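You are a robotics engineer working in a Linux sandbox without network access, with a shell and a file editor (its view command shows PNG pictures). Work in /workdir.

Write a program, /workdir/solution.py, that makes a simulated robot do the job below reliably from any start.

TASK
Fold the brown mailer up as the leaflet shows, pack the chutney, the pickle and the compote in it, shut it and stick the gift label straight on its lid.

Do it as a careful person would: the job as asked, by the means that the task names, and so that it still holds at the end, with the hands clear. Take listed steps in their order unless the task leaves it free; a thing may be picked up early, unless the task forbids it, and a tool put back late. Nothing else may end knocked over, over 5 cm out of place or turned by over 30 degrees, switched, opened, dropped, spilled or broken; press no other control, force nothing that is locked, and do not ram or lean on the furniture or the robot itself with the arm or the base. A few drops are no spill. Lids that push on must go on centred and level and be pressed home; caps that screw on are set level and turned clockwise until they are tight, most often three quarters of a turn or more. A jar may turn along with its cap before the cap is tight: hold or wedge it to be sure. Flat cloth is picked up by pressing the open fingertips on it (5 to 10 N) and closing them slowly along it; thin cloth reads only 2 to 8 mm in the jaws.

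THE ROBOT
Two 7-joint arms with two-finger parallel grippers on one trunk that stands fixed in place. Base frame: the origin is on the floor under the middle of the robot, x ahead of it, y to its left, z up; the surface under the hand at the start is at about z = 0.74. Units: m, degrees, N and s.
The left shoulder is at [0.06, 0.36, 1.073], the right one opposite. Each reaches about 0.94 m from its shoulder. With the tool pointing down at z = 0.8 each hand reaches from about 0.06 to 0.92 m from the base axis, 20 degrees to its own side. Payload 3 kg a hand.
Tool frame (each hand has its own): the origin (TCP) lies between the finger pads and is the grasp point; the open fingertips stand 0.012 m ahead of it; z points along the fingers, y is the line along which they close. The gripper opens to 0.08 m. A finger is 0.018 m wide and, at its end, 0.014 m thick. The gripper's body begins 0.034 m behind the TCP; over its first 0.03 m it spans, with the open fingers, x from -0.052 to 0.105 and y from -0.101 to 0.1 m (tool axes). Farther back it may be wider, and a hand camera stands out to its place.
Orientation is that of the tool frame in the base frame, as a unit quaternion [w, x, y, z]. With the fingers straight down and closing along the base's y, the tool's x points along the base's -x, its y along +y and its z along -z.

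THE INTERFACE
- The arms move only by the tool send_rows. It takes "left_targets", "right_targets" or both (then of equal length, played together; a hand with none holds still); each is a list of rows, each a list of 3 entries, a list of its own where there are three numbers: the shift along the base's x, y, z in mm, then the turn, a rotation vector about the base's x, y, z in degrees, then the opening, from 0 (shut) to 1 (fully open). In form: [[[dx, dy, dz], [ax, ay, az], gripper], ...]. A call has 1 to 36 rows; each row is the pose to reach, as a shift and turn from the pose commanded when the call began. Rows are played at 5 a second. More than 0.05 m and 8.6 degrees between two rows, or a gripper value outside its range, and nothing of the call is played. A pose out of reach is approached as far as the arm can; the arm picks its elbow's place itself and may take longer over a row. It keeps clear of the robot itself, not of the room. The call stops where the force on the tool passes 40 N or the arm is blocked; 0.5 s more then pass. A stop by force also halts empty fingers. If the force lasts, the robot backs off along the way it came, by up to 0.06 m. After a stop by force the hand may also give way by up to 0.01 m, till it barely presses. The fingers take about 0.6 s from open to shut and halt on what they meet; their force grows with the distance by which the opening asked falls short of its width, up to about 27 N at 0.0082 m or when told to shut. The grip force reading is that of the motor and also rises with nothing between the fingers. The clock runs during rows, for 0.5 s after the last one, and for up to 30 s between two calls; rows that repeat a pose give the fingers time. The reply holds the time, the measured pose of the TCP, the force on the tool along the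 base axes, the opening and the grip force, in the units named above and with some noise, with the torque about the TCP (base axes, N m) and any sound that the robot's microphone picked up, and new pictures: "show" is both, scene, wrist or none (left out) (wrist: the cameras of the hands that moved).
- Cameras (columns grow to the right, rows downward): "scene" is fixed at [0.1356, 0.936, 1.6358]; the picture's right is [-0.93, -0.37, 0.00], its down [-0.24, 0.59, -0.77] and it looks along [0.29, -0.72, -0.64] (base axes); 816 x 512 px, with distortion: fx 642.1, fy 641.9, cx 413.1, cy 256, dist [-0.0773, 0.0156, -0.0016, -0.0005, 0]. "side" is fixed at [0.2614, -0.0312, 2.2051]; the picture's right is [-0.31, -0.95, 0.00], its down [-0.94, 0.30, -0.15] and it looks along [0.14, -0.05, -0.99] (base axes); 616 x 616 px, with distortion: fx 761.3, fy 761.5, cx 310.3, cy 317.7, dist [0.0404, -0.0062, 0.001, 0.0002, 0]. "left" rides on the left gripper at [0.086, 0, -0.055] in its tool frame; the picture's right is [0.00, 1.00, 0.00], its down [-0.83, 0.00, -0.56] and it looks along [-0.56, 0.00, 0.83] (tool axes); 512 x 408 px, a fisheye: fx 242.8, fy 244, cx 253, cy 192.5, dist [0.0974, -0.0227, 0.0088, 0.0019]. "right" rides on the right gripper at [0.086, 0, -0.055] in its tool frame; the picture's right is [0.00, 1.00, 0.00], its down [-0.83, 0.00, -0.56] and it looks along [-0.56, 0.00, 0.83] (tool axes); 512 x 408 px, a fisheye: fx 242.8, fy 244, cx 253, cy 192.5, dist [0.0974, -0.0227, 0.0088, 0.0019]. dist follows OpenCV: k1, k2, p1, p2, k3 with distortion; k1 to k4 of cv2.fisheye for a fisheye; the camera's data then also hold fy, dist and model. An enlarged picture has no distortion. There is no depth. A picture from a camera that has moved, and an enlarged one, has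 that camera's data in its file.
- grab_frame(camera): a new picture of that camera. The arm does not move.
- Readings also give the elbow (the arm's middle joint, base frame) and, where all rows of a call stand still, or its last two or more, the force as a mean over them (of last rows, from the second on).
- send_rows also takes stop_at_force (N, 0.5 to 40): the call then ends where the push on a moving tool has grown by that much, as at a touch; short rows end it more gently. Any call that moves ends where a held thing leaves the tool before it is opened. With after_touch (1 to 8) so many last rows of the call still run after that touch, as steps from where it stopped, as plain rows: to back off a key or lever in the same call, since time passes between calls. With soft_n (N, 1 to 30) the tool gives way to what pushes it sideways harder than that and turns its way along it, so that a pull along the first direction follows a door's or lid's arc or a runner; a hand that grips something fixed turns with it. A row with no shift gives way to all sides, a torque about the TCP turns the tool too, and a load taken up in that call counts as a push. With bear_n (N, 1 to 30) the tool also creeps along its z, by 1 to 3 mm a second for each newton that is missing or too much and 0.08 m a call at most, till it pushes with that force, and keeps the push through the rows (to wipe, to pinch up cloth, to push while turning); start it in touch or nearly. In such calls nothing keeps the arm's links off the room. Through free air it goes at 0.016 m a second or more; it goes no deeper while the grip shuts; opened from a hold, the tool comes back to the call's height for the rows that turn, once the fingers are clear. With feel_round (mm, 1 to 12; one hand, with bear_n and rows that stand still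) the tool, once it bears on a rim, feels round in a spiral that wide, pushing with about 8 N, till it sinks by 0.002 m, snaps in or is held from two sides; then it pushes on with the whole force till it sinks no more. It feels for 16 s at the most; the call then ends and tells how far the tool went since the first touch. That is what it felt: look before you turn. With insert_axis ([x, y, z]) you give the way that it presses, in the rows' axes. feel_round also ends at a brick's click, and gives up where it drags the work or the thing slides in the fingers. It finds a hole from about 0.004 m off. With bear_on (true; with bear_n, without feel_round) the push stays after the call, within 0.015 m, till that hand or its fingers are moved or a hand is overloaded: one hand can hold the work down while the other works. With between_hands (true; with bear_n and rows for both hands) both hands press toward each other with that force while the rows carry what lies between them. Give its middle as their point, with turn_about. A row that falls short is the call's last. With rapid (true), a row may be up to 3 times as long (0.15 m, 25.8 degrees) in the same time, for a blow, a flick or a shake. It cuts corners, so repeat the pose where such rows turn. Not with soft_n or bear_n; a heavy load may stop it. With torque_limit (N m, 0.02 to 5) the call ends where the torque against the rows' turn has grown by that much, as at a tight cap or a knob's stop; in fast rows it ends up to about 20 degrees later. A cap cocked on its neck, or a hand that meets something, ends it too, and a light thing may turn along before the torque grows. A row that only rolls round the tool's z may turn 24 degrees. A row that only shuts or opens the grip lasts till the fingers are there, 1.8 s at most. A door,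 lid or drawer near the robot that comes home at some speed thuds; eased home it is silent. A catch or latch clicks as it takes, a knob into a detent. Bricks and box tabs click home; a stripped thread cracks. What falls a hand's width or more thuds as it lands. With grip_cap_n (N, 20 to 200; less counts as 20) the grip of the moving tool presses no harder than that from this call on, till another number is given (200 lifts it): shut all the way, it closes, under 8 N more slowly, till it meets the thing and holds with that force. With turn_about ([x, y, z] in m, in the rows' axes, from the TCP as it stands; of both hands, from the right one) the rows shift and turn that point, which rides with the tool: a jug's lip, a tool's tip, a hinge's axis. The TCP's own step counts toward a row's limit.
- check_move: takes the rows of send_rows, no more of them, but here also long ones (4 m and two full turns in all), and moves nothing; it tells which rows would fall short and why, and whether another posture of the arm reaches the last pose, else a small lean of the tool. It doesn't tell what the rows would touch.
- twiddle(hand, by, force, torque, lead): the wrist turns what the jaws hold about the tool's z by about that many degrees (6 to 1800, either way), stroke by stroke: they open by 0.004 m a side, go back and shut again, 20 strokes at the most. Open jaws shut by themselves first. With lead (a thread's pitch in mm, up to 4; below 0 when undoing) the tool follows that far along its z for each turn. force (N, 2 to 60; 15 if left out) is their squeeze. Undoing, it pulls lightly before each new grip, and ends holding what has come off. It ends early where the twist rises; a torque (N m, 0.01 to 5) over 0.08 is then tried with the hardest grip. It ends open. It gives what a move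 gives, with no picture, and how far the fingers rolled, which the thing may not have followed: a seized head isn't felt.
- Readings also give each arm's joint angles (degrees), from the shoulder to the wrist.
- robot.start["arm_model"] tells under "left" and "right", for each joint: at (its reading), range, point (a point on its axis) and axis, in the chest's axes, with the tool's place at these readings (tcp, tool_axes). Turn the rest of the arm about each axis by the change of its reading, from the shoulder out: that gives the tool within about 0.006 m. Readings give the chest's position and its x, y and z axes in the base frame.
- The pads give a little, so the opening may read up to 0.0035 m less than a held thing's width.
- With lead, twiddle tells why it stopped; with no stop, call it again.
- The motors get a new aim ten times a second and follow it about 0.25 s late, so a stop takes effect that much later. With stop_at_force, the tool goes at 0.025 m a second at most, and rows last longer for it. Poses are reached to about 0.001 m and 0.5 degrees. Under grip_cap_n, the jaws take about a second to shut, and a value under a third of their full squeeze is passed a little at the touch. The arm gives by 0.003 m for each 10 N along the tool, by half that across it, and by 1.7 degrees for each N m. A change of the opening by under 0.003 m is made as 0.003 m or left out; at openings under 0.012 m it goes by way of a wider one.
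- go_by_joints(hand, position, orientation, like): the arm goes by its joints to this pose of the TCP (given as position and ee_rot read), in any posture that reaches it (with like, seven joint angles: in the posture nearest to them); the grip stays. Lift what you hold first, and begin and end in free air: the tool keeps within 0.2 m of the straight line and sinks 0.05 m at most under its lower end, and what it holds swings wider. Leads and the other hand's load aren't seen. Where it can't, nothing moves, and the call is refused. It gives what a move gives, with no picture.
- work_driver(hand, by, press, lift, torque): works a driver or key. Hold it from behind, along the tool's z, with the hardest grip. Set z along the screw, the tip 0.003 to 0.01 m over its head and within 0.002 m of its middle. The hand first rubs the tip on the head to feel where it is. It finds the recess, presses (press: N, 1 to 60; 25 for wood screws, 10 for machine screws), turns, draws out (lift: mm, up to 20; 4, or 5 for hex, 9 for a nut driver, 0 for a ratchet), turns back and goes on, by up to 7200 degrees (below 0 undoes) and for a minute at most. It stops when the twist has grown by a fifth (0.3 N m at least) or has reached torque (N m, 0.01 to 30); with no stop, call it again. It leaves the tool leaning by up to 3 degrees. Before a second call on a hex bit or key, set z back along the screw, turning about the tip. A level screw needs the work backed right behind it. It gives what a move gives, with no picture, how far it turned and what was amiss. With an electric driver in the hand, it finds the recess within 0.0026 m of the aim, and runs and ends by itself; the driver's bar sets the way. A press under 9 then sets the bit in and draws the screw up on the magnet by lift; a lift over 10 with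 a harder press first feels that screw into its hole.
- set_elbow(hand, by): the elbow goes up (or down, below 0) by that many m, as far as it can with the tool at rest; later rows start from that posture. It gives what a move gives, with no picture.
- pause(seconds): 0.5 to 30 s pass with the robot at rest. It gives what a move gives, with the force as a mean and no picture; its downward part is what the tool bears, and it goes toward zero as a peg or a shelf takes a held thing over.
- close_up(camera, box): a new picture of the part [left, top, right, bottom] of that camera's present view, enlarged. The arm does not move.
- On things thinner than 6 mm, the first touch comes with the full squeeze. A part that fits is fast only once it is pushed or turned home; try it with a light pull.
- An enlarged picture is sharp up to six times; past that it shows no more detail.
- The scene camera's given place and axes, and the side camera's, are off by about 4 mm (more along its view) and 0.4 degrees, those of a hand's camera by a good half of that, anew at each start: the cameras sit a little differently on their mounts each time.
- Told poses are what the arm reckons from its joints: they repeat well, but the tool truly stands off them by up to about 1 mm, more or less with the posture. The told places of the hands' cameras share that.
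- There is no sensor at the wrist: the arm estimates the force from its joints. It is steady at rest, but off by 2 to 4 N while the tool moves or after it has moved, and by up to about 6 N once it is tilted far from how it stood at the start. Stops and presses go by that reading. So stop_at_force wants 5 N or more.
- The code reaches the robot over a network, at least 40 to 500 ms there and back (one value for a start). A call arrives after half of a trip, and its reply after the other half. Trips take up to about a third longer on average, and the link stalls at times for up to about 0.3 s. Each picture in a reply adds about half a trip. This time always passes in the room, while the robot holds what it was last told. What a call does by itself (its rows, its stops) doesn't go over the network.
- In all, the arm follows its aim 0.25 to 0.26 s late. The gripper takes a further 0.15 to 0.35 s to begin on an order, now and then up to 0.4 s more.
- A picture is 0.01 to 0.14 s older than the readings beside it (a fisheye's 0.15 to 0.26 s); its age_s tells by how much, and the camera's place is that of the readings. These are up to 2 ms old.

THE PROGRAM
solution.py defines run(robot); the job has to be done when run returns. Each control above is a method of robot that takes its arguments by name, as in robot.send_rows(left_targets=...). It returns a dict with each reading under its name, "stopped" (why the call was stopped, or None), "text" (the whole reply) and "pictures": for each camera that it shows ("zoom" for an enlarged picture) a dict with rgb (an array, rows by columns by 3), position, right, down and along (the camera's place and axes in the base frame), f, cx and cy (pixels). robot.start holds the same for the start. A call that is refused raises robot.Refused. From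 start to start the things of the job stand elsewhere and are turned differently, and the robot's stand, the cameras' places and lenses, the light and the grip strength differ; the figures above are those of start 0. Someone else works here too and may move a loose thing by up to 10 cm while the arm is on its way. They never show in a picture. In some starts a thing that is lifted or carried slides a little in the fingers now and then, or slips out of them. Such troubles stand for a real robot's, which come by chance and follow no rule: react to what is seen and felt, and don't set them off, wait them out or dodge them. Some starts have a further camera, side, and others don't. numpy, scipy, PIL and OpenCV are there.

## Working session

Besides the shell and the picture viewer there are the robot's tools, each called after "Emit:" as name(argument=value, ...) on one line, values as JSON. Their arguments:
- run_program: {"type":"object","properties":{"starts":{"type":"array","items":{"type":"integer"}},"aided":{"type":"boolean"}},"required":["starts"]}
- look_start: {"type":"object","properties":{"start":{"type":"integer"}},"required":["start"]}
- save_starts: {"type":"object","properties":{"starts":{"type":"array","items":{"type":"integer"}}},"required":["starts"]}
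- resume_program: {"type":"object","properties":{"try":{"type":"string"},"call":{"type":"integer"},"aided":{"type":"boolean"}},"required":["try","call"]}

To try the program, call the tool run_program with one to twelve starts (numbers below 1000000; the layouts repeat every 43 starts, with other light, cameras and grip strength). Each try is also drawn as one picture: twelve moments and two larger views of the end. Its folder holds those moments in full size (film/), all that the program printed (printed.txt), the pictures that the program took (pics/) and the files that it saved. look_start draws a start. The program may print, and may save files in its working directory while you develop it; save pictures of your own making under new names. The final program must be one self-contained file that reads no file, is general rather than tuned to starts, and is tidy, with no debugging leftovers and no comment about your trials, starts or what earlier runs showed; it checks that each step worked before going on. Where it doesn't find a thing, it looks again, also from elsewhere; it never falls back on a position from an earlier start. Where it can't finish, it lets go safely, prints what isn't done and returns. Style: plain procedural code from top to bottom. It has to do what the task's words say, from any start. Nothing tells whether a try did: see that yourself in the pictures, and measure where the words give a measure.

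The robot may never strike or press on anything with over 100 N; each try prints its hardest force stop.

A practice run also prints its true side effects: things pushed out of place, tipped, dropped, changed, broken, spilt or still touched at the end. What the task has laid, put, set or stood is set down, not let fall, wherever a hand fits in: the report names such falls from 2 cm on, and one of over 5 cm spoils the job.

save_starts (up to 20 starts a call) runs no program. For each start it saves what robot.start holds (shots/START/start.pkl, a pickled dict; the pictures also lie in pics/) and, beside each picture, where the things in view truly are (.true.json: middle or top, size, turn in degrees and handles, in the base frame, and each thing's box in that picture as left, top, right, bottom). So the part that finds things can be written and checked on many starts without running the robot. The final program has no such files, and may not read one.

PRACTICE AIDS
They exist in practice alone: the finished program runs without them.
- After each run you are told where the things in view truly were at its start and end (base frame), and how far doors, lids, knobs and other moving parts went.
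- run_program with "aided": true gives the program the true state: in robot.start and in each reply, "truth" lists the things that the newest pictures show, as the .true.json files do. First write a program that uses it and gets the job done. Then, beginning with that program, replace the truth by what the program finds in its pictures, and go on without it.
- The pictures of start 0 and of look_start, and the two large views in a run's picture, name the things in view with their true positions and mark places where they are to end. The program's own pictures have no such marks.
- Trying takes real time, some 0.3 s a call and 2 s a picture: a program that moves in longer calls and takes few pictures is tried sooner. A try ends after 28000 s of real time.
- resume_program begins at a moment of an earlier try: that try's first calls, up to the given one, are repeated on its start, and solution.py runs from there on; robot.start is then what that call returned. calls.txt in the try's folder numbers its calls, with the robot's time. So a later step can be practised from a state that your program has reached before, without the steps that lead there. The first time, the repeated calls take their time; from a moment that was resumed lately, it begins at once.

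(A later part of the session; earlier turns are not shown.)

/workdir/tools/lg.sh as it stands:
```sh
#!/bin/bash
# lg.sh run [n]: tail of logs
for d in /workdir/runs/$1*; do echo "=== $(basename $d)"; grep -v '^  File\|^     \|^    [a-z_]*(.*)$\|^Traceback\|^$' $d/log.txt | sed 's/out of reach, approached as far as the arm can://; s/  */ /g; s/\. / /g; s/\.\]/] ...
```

```bash
cd /workdir; tools/lg.sh 075 40 260
```

```text
=== 075_start2
[435 -367 20]
50 0 [np.float64(0.1), np.float64(5.3)] [68 -16 -87 166 148 19 -100] [56 -26 -55 158 135 -17 -69] every row is in reach
50 -20 [np.float64(3.8), np.float64(65.0)] [66 -24 -90 172 -162 34 -154] [0 -25 -21 174 -106 9 -204] right hand would fall short: row 1, 2 (row 1: the arm would meet the robot's body; short by 0.023 m and 4.0 degrees; another posture of the arm reache
50 20 [np.float64(10.3), np.float64(6.2)] [67 -12 -89 168 93 30 -51] [7 -26 -24 172 44 31 12] every row is in reach
50 35 [np.float64(2.6), np.float64(2.0)] [-73 8 44 162 72 48 -39] [-68 -19 44 162 62 66 -8] every row is in reach
62 0 [np.float64(9.5), np.float64(1.2)] [83 -10 -91 161 147 7 -86] [80 -28 -73 151 134 -32 -66] every row is in reach
62 -20 [np.float64(7.2), np.float64(7.6)] [64 -12 -79 168 -150 23 -155] [112 22 -112 151 -164 -19 -121] every row is in reach
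62 20 [np.float64(6.3), np.float64(1.5)] [-87 34 46 148 -147 -18 -192] [-49 -26 38 165 54 52 13] every row is in reach
62 35 [np.float64(0.9), np.float64(1.7)] [-73 6 49 162 63 44 -21] [-69 -18 49 158 52 67 7] every row is in reach
dict_keys(['stopped', 'text', 'every row is in reach', 'truth', 'pictures']) {'stopped': None, 'text': 'every row is in reach', 'every row is in reach': '', 'truth': [{'name': 'brown mailer', 'centre': [0.429, 0.069, 0.741], 'size': [0.216, 0.133, 0.003], 'yaw
=== 075_start20
[500 -280 8]
50 0 [np.float64(5.8), np.float64(7.0)] [-83 32 75 161 -154 32 -146] [-68 -12 64 152 -117 -17 -159] right hand would fall short: row 1 (row 1: joint 5 at its end; short by 0.061 m and 10.0 degrees; another posture of the arm re
50 -20 [np.float64(1.9), np.float64(1.4)] [-19 5 34 161 -129 35 -132] [3 -14 8 164 -74 20 -194] every row is in reach
50 20 [np.float64(0.6), np.float64(0.2)] [-66 15 68 158 143 23 -70] [-86 42 102 151 114 -24 -35] every row is in reach
50 35 [np.float64(1.5), np.float64(0.5)] [-64 15 60 159 110 34 -46] [-52 -18 52 161 85 52 5] every row is in reach
62 0 [np.float64(4.9), np.float64(0.0)] [-56 14 55 153 -146 11 -137] [-108 -14 110 136 -151 -30 -118] right hand would fall short: row 1, 2, 3 (row 1: the arm can't take that pose from this posture; short by 0.04 m and 7.0 degrees; another posture of t
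62 -20 [np.float64(9.1), np.float64(0.4)] [-48 8 59 159 -111 30 -157] [-92 41 106 157 -79 62 -202] every row is in reach
62 20 [np.float64(2.1), np.float64(0.0)] [-53 11 62 155 124 13 -39] [-47 -22 57 159 69 41 32] every row is in reach
62 35 [np.float64(0.3), np.float64(0.2)] [-60 12 59 158 96 29 -22] [-56 -16 55 156 70 54 22] every row is in reach
dict_keys(['stopped', 'text', 'every row is in reach', 'truth', 'pictures']) {'stopped': None, 'text': 'every row is in reach', 'every row is in reach': '', 'truth': [{'name': 'brown mailer', 'centre': [0.396, 0.033, 0.741], 'size': [0.216, 0.133, 0.003], 'yaw
=== 075_start31
[422 -424 -8]
50 0 [np.float64(1.3), np.float64(49.7)] [54 -36 -98 172 -162 29 -156] [-26 -15 0 162 -142 -12 -143] right hand would fall short: row 1, 2, 3 (row 1: the arm would meet the robot's body; short by 0.037 m and 6.0 degrees; another posture of the arm rea
50 -20 [np.float64(4.9), np.float64(13.0)] [-77 -18 84 170 -143 23 -101] [-72 -41 62 163 -126 -19 -135] every row is in reach
50 20 [np.float64(1.3), np.float64(6.9)] [60 -33 -97 166 147 13 -99] [52 -35 -72 155 156 -18 -87] right hand would fall short: row 1 (row 1: the arm would meet the robot's body; short by 0.037 m and 6.0 degrees; another posture of the arm reaches t
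50 35 [np.float64(10.0), np.float64(9.3)] [-121 16 86 170 99 34 -48] [-69 -32 44 172 81 64 1] every row is in reach
62 0 [np.float64(47.3), np.float64(6.8)] [61 -21 -93 167 -150 16 -150] [95 18 -119 154 -138 -29 -142] right hand would fall short: row 1, 2, 3, 4 (row 1: the arm can't take that pose from this posture; short by 0.052 m and 8.0 degrees; another posture 
62 -20 [np.float64(27.1), np.float64(7.6)] [-88 -21 89 164 -141 8 -111] [-86 -37 78 150 -147 -29 -114] every row is in reach
62 20 [np.float64(11.5), np.float64(2.6)] [69 -29 -96 160 146 1 -85] [67 -38 -80 149 148 -31 -72] every row is in reach
62 35 [np.float64(8.4), np.float64(3.1)] [-106 44 47 152 -143 -16 -192] [-62 -26 37 168 66 60 17] every row is in reach
dict_keys(['stopped', 'text', 'every row is in reach', 'truth', 'pictures']) {'stopped': None, 'text': 'every row is in reach', 'every row is in reach': '', 'truth': [{'name': 'brown mailer', 'centre': [0.465, -0.1, 0.741], 'size': [0.216, 0.133, 0.003], 'yaw'
```

```bash
cd /workdir; ls; wc -l src/*; cat mk.sh
```

```text
__pycache__
dev
mk.sh
pics
runs
shots
solution.py
src
start0
tools
view
  112 src/dbg.py
   73 src/p0_base.py
   68 src/p1_model.py
  152 src/p2_vision.py
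   57 src/p2b_things.py
  194 src/p3_robot.py
  152 src/p4_place.py
  121 src/p5_clear.py
  288 src/p6_fold.py
  168 src/p7_pack.py
   86 src/p8_label.py
    7 src/p9_run.py
   14 src/x_drag.py
   18 src/x_label.py
   18 src/x_latch.py
   18 src/x_survey.py
 1546 total
#!/bin/bash
# mk.sh [x_name]: dev build (with dbg);  mk.sh final: the clean program
cd /workdir/src
if [ "$1" = final ]; then cat p[0-9]*.py > ../solution.py; else cat p[0-9]*.py dbg.py ${1:+$1.py} > ../solution.py; fi
python3 -m py_compile ../solution.py && wc -l ../solution.py
```

```bash
cd /workdir; cat src/p0_base.py src/p1_model.py src/p2_vision.py
```

```text
"""Fold the mailer, pack three jars in it, shut it and stick the gift label on its lid.

Lengths are in mm and angles in degrees. The box frame has its origin on the table under the
middle of the mailer's base, with x toward the lid and y to the left. A hand's pose is a
tuple (TCP position, rotation matrix, opening) in the robot's base frame.
"""
import cv2
import numpy as np
from scipy.optimize import least_squares
from scipy.spatial.transform import Rotation

TABLE = 740.0
HANDS = ('left', 'right')
SIDE = {'left': 1, 'right': -1}
OTHER = {'left': 'right', 'right': 'left'}
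DOWN = np.diag([-1.0, 1.0, -1.0])  # fingers down, closing along y, camera on the robot's side
S = {}  # what the program knows: last readings, commanded poses, the mailer's place and folds


# ---------------------------------------------------------------- geometry

def vec(*values):
    return np.array(values, float)


def sin(angle):
    return np.sin(np.radians(angle))


def cos(angle):
    return np.cos(np.radians(angle))


def along(angle):
    return vec(cos(angle), sin(angle))


def turn(rotation_vector):
    return cv2.Rodrigues(np.radians(np.array(rotation_vector, float)))[0]


def rx(angle):
    return turn((angle, 0, 0))


def ry(angle):
    return turn((0, angle, 0))


def rz(angle):
    return turn((0, 0, angle))


def turn_between(first, second):
    return np.degrees(Rotation.from_matrix(second @ first.T).as_rotvec())


def to_world(points, place=None):
    x, y, yaw = S['place'] if place is None else place
    return np.array(points, float) @ rz(yaw).T + (x, y, TABLE)


def to_box(points, place=None):
    x, y, yaw = S['place'] if place is None else place
    return (np.array(points, float) - (x, y, TABLE)) @ rz(yaw)


def pose_at(point, rotation=DOWN, opening=0, tip=(0, 0, 12)):
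    """The pose that puts the tool's point `tip` on a point of the box frame."""
    rotation = rz(S['place'][2]) @ rotation
    return to_world(point) - rotation @ vec(*tip), rotation, opening


# ---------------------------------------------------------------- the mailer's panels

def mirrored(half):
    return half + [(x, -y) for x, y in half[::-1]]


def cut_panels():
    """Each panel of the flat blank: parent, a point on its crease, outward direction, outline."""
    panels = {
        'base': (None, (0, 0), (1, 0), mirrored([(-66.5, 108.5), (66.5, 108.5)])),
        'back': ('base', (66.5, 0), (1, 0), mirrored([(66.5, 104.5), (135.5, 104.5)])),
        'front': ('base', (-66.5, 0), (-1, 0),
                  mirrored([(-124, 0), (-127.5, 8), (-135.5, 11.5), (-135.5, 104.5), (-66.5, 104.5)])),
        'lid': ('back', (135.5, 0), (1, 0), mirrored([(135.5, 97), (265.5, 97)])),
        'tuck': ('lid', (265.5, 0), (1, 0),
                 mirrored([(265.5, 92), (307, 92), (317, 89.3), (324.3, 82), (327, 72)])),
    }
    ear = [(70.5, 105), (132, 105), (131.5, 141.5), (117, 167), (70.5, 167)]
    inner = [(64, 184.3), (60.8, 251), (47, 251), (47, 253.5), (22, 253.5), (22, 251)]
    wing = [(258.5, 97), (237, 156.5), (193, 156.5), (164, 138.5), (151, 126.5), (144, 117), (139.5, 106),
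            (138.5, 97)]
    for hand, side in SIDE.items():
        for name, parent, crease, outline in (
                ('back ear', 'back', 105, ear),
                ('front ear', 'front', 105, [(-x, y) for x, y in ear]),
                ('outer', 'base', 108.5, [(67.5, 108.5), (67.5, 177.5), (-67.5, 177.5), (-67.5, 108.5)]),
                ('ridge', hand + ' outer', 177.5, [(64, 177.5), (64, 184.3), (-64, 184.3), (-64, 177.5)]),
                ('inner', hand + ' ridge', 184.3, inner + [(-x, y) for x, y in inner[::-1]]),
                ('wing', 'lid', 97, wing)):
            panels[hand + ' ' + name] = (parent, (0, side * crease), (0, side),
                                         [(x, side * y) for x, y in outline])
    return panels


def outline_marks(panels):
    """Points every few mm round each panel: panel number, place and direction of the edge."""
    marks = []
    for number, panel in enumerate(panels.values()):
        corners = np.array(panel[3], float)
        for a, b in zip(corners, np.roll(corners, -1, 0)):
            length = np.linalg.norm(b - a)
            count = int(np.ceil(length / 4))
            marks += [(number, *(a + (b - a) * (i + 0.5) / count), *(b - a) / length) for i in range(count)]
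    marks = np.array(marks)
    return marks[:, 0].astype(int), np.pad(marks[:, 1:3], ((0, 0), (0, 1))), np.pad(marks[:, 3:], ((0, 0), (0, 1)))


PANELS = cut_panels()
MARK_PANEL, MARK_POINT, MARK_DIRECTION = outline_marks(PANELS)


def panel_frames(folds):
    """Rotations and shifts that take each panel from the flat blank to its folded place."""
    frames = {None: (np.eye(3), np.zeros(3))}
    for name, (parent, crease, outward, _) in PANELS.items():
        rotation, shift = frames[parent]
        bend = turn(vec(outward[1], -outward[0], 0) * folds[name])
        pivot = vec(*crease, 1.5)
        frames[name] = rotation @ bend, shift + rotation @ (pivot - bend @ pivot)
    return [np.array([frames[name][i] for name in PANELS]) for i in (0, 1)]


def folded(points, panel, place, folds):
    """Where points of the flat blank, each on the panel of that number, are in the world."""
    rotations, shifts = panel_frames(folds)
    return to_world(np.einsum('nij,nj->ni', rotations[panel], points) + shifts[panel], place)


# ---------------------------------------------------------------- seeing the mailer

def make_view(hand, picture):
    """A hand camera's picture with its pixels sorted into card (+1), table (-1) and the rest (0)."""
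    rgb = picture['rgb'].astype(np.float32) + 4
    shell = rgb[385:400, 200:300].mean((0, 1))  # the hand's white shell gives the camera's colour cast
    white = S['white'].setdefault(hand, shell)
    red, green, blue = np.log(cv2.GaussianBlur(rgb, (0, 0), 0.8) / white).transpose(2, 0, 1)
    warmth, yellowness = red - blue, 2 * green - red - blue
    kind = ((warmth > 0.22) & (yellowness > 0)).astype(np.float32) - (warmth < -0.12)
    return {'hand': hand, 'rgb': rgb, 'white': white, 'warmth': warmth, 'kind': kind, 'lens': picture,
            'at': np.array(picture['position']) * 1000,
            'axes': np.array([picture['right'], picture['down'], picture['along']]).T}


def pixels(view, points, mount=None):
    """Fisheye projection; `mount` is the camera's shift and turn off its told place."""
    mount = S['mount'][view['hand']] if mount is None else mount
    lens = view['lens']
    x, y, z = np.moveaxis(((points - view['at']) @ view['axes'] - mount[:3]) @ turn(mount[3:]), -1, 0)
    radius = np.hypot(x, y) + 1e-9
    angle = np.minimum(np.arctan2(radius, z), 1.7)
    scale = angle * np.polyval([*lens['dist'][::-1], 1], angle ** 2) / radius
    return np.stack([lens['cx'] + lens['f'] * x * scale, lens['cy'] + lens['fy'] * y * scale], -1)


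def sample(image, places, outside=0):
    places = places.astype(np.float32)
    return cv2.remap(image, places[..., 0], places[..., 1], cv2.INTER_LINEAR, borderValue=(outside,) * 3)


def fill_panels(shape, outlines):
    """Mask of the panels, given the projected marks of one or more of their faces."""
    mask = np.zeros(shape, np.uint8)
    for outline in outlines:
        for number in range(len(PANELS)):
            cv2.fillPoly(mask, [np.round(outline[MARK_PANEL == number] * 16).astype(np.int32)], 1, shift=4)
    return mask


def model_mask(view, place, folds):
    faces = [pixels(view, folded(MARK_POINT + (0, 0, z), MARK_PANEL, place, folds)) for z in (0, 1.5, 3)]
    return fill_panels(view['kind'].shape, faces), faces


def find_edges(view, place, folds, reach):
    """Match the model's silhouette with card-to-table edges within `reach` pixels of it.

    Gives the blank's points, their panels, the edge normals, the pixels found, and how many
    silhouette points lay in clear view.
    """
    mask, (lower, middle, upper) = model_mask(view, place, folds)
    ahead = pixels(view, folded(MARK_POINT + MARK_DIRECTION + (0, 0, 1.5), MARK_PANEL, place, folds)) - middle
    normal = ahead[:, ::-1] * (1, -1) / (np.linalg.norm(ahead, axis=1, keepdims=True) + 1e-9)
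    normal = np.vstack([normal, -normal])
    mark = np.tile(np.arange(len(middle)), 2)
    on_top = ((upper - lower)[mark] * normal).sum(1) > 0
    start = np.where(on_top[:, None], upper[mark], lower[mark])

    def profile(image, offsets, outside=0):
        return sample(image, start[:, None] + normal[:, None] * offsets[..., None], outside)

    free = profile(mask.astype(np.float32), vec(2, 3.5, 5), 1).max(1) < 0.3
    mark, on_top, start, normal = mark[free], on_top[free], start[free], normal[free]
    if len(mark) == 0:
        return np.zeros((0, 3)), mark, normal, start, 0
    offsets = np.arange(-reach, reach + 0.1, 0.5)
    inside, outside = (profile(view['kind'], offsets + d) for d in (-2.5, 2.5))
    drop = profile(view['warmth'], offsets - 1) - profile(view['warmth'], offsets + 1)
    score = np.where((inside > 0.7) & (outside < -0.7), drop * (1 - 0.3 * abs(offsets) / reach), 0)
    rough = offsets[score.argmax(1)]
    # The table's share of each pixel, which the card's shading doesn't change, gives the edge finely.
    colours = profile(view['rgb'], rough[:, None] + np.arange(-3.75, 4, 0.5), 1)
    red, blue = colours[..., 0], colours[..., 2]
    table = blue - red * (blue[:, :3].sum(1) / red[:, :3].sum(1))[:, None]
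    share = table[:, 3:-3] / np.maximum(table[:, -3:].mean(1, keepdims=True), 1)
    found = start + normal * (rough + 2.5 - 0.5 * share.clip(-0.2, 1.2).sum(1))[:, None]
    good = score.max(1) > 0.12
    in_view = (abs(profile(view['kind'], vec(-3, 3))) > 0.7).all(1)
    points = MARK_POINT[mark] + np.outer(on_top, (0, 0, 3))
    return points[good], MARK_PANEL[mark][good], normal[good], found[good], in_view.sum()


def fit_mailer(views, slack, calibrate=False):
    """Fit the mailer's place, the folds named in `slack` (name: spread) and maybe the camera mounts.

    Gives the place, the folds, the mounts, the number of edge points that agree and their share.
    """
    names = list(slack)
    first = np.r_[S['place'], [S['folds'][name] for name in names], np.zeros(12 * calibrate)]
    spread = np.r_[20, 20, 8, list(slack.values()), ([2.5] * 3 + [0.3] * 3) * 2 * calibrate]

    def unpack(values):
        mounts = dict(zip(HANDS, values[-12:].reshape(2, 6))) if calibrate else S['mount']
        return values[:3], {**S['folds'], **dict(zip(names, values[3:]))}, mounts

    def misses(values):
        place, folds, mounts = unpack(values)
        return np.concatenate([((pixels(view, folded(points, panel, place, folds), mounts[view['hand']]) - found)
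                                * normal).sum(1) for view, (points, panel, normal, found, _) in zip(views, edges)])

    values = first.copy()
    for reach in (12, 7, 4, 3):
        place, folds, S['mount'] = unpack(values.copy())
        edges = [find_edges(view, place, folds, reach) for view in views]
        for softness in (reach / 2, reach / 4, reach / 5):
            miss = misses(values)
            slope = np.array([misses(values + step) - miss for step in np.eye(len(values)) * 0.01]).T / 0.01
            weight = 0.3 / (1 + (miss / softness) ** 2) ** 2
            values = values - np.linalg.solve(slope.T * weight @ slope + np.diag(spread ** -2.0),
                                              slope.T @ (weight * miss) + (values - first) / spread ** 2)
    agree = (abs(misses(values)) < 1.5).sum()
    return (*unpack(values), agree, agree / max(sum(edge[4] for edge in edges), 1))


def scan_fold(views, name):
    """The angle of one fold at which the model covers most card and least table."""
    def cover(angle):
        return sum((model_mask(view, S['place'], {**S['folds'], name: angle})[0] * view['kind']).sum()
                   for view in views) - abs(angle - S['folds'][name])

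    return max(np.r_[S['folds'][name], 0:100:9], key=cover)


def plan_grid(centre, half, cell):
    """World points of a square grid on the table; rows run along x and columns along y."""
    steps = np.arange(-half, half + 1e-6, cell)
    x, y = np.meshgrid(centre[0] + steps, centre[1] + steps, indexing='ij')
    return np.stack([x, y, np.full_like(x, TABLE)], -1)


def search_mailer(views, reach, swing):
    """The place within `reach` mm and `swing` degrees where the mailer's shadow on the table fits best."""
    cell, half = 4, 440
    x, y, yaw = S['place']
    grid = plan_grid((x, y), half + reach, cell)
    seen = [sample(view['kind'], pixels(view, grid)) for view in views]
    best = (-np.inf,)
    for trial in yaw + np.arange(-swing, swing + 1, 3):
        marks = folded(MARK_POINT, MARK_PANEL, (x, y, trial), S['folds'])
        score = 0
        for view, image in zip(views, seen):
            height = view['at'][2] - TABLE
            stretch = height / np.maximum(view['at'][2] - marks[:, 2:], 0.3 * height)
            shadow = view['at'][:2] + (marks - view['at'])[:, :2] * stretch - (x, y)
            mask = fill_panels((2 * half // cell + 1,) * 2, [(shadow[:, ::-1] + half) / cell]).astype(np.float32)
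            score = score + cv2.matchTemplate(image, mask - cv2.blur(mask, (11, 11)), cv2.TM_CCORR)
        row, column = np.unravel_index(score.argmax(), score.shape)
        best = max(best, (score.max(), x + row * cell - reach, y + column * cell - reach, trial))
    return vec(*best[1:])
```

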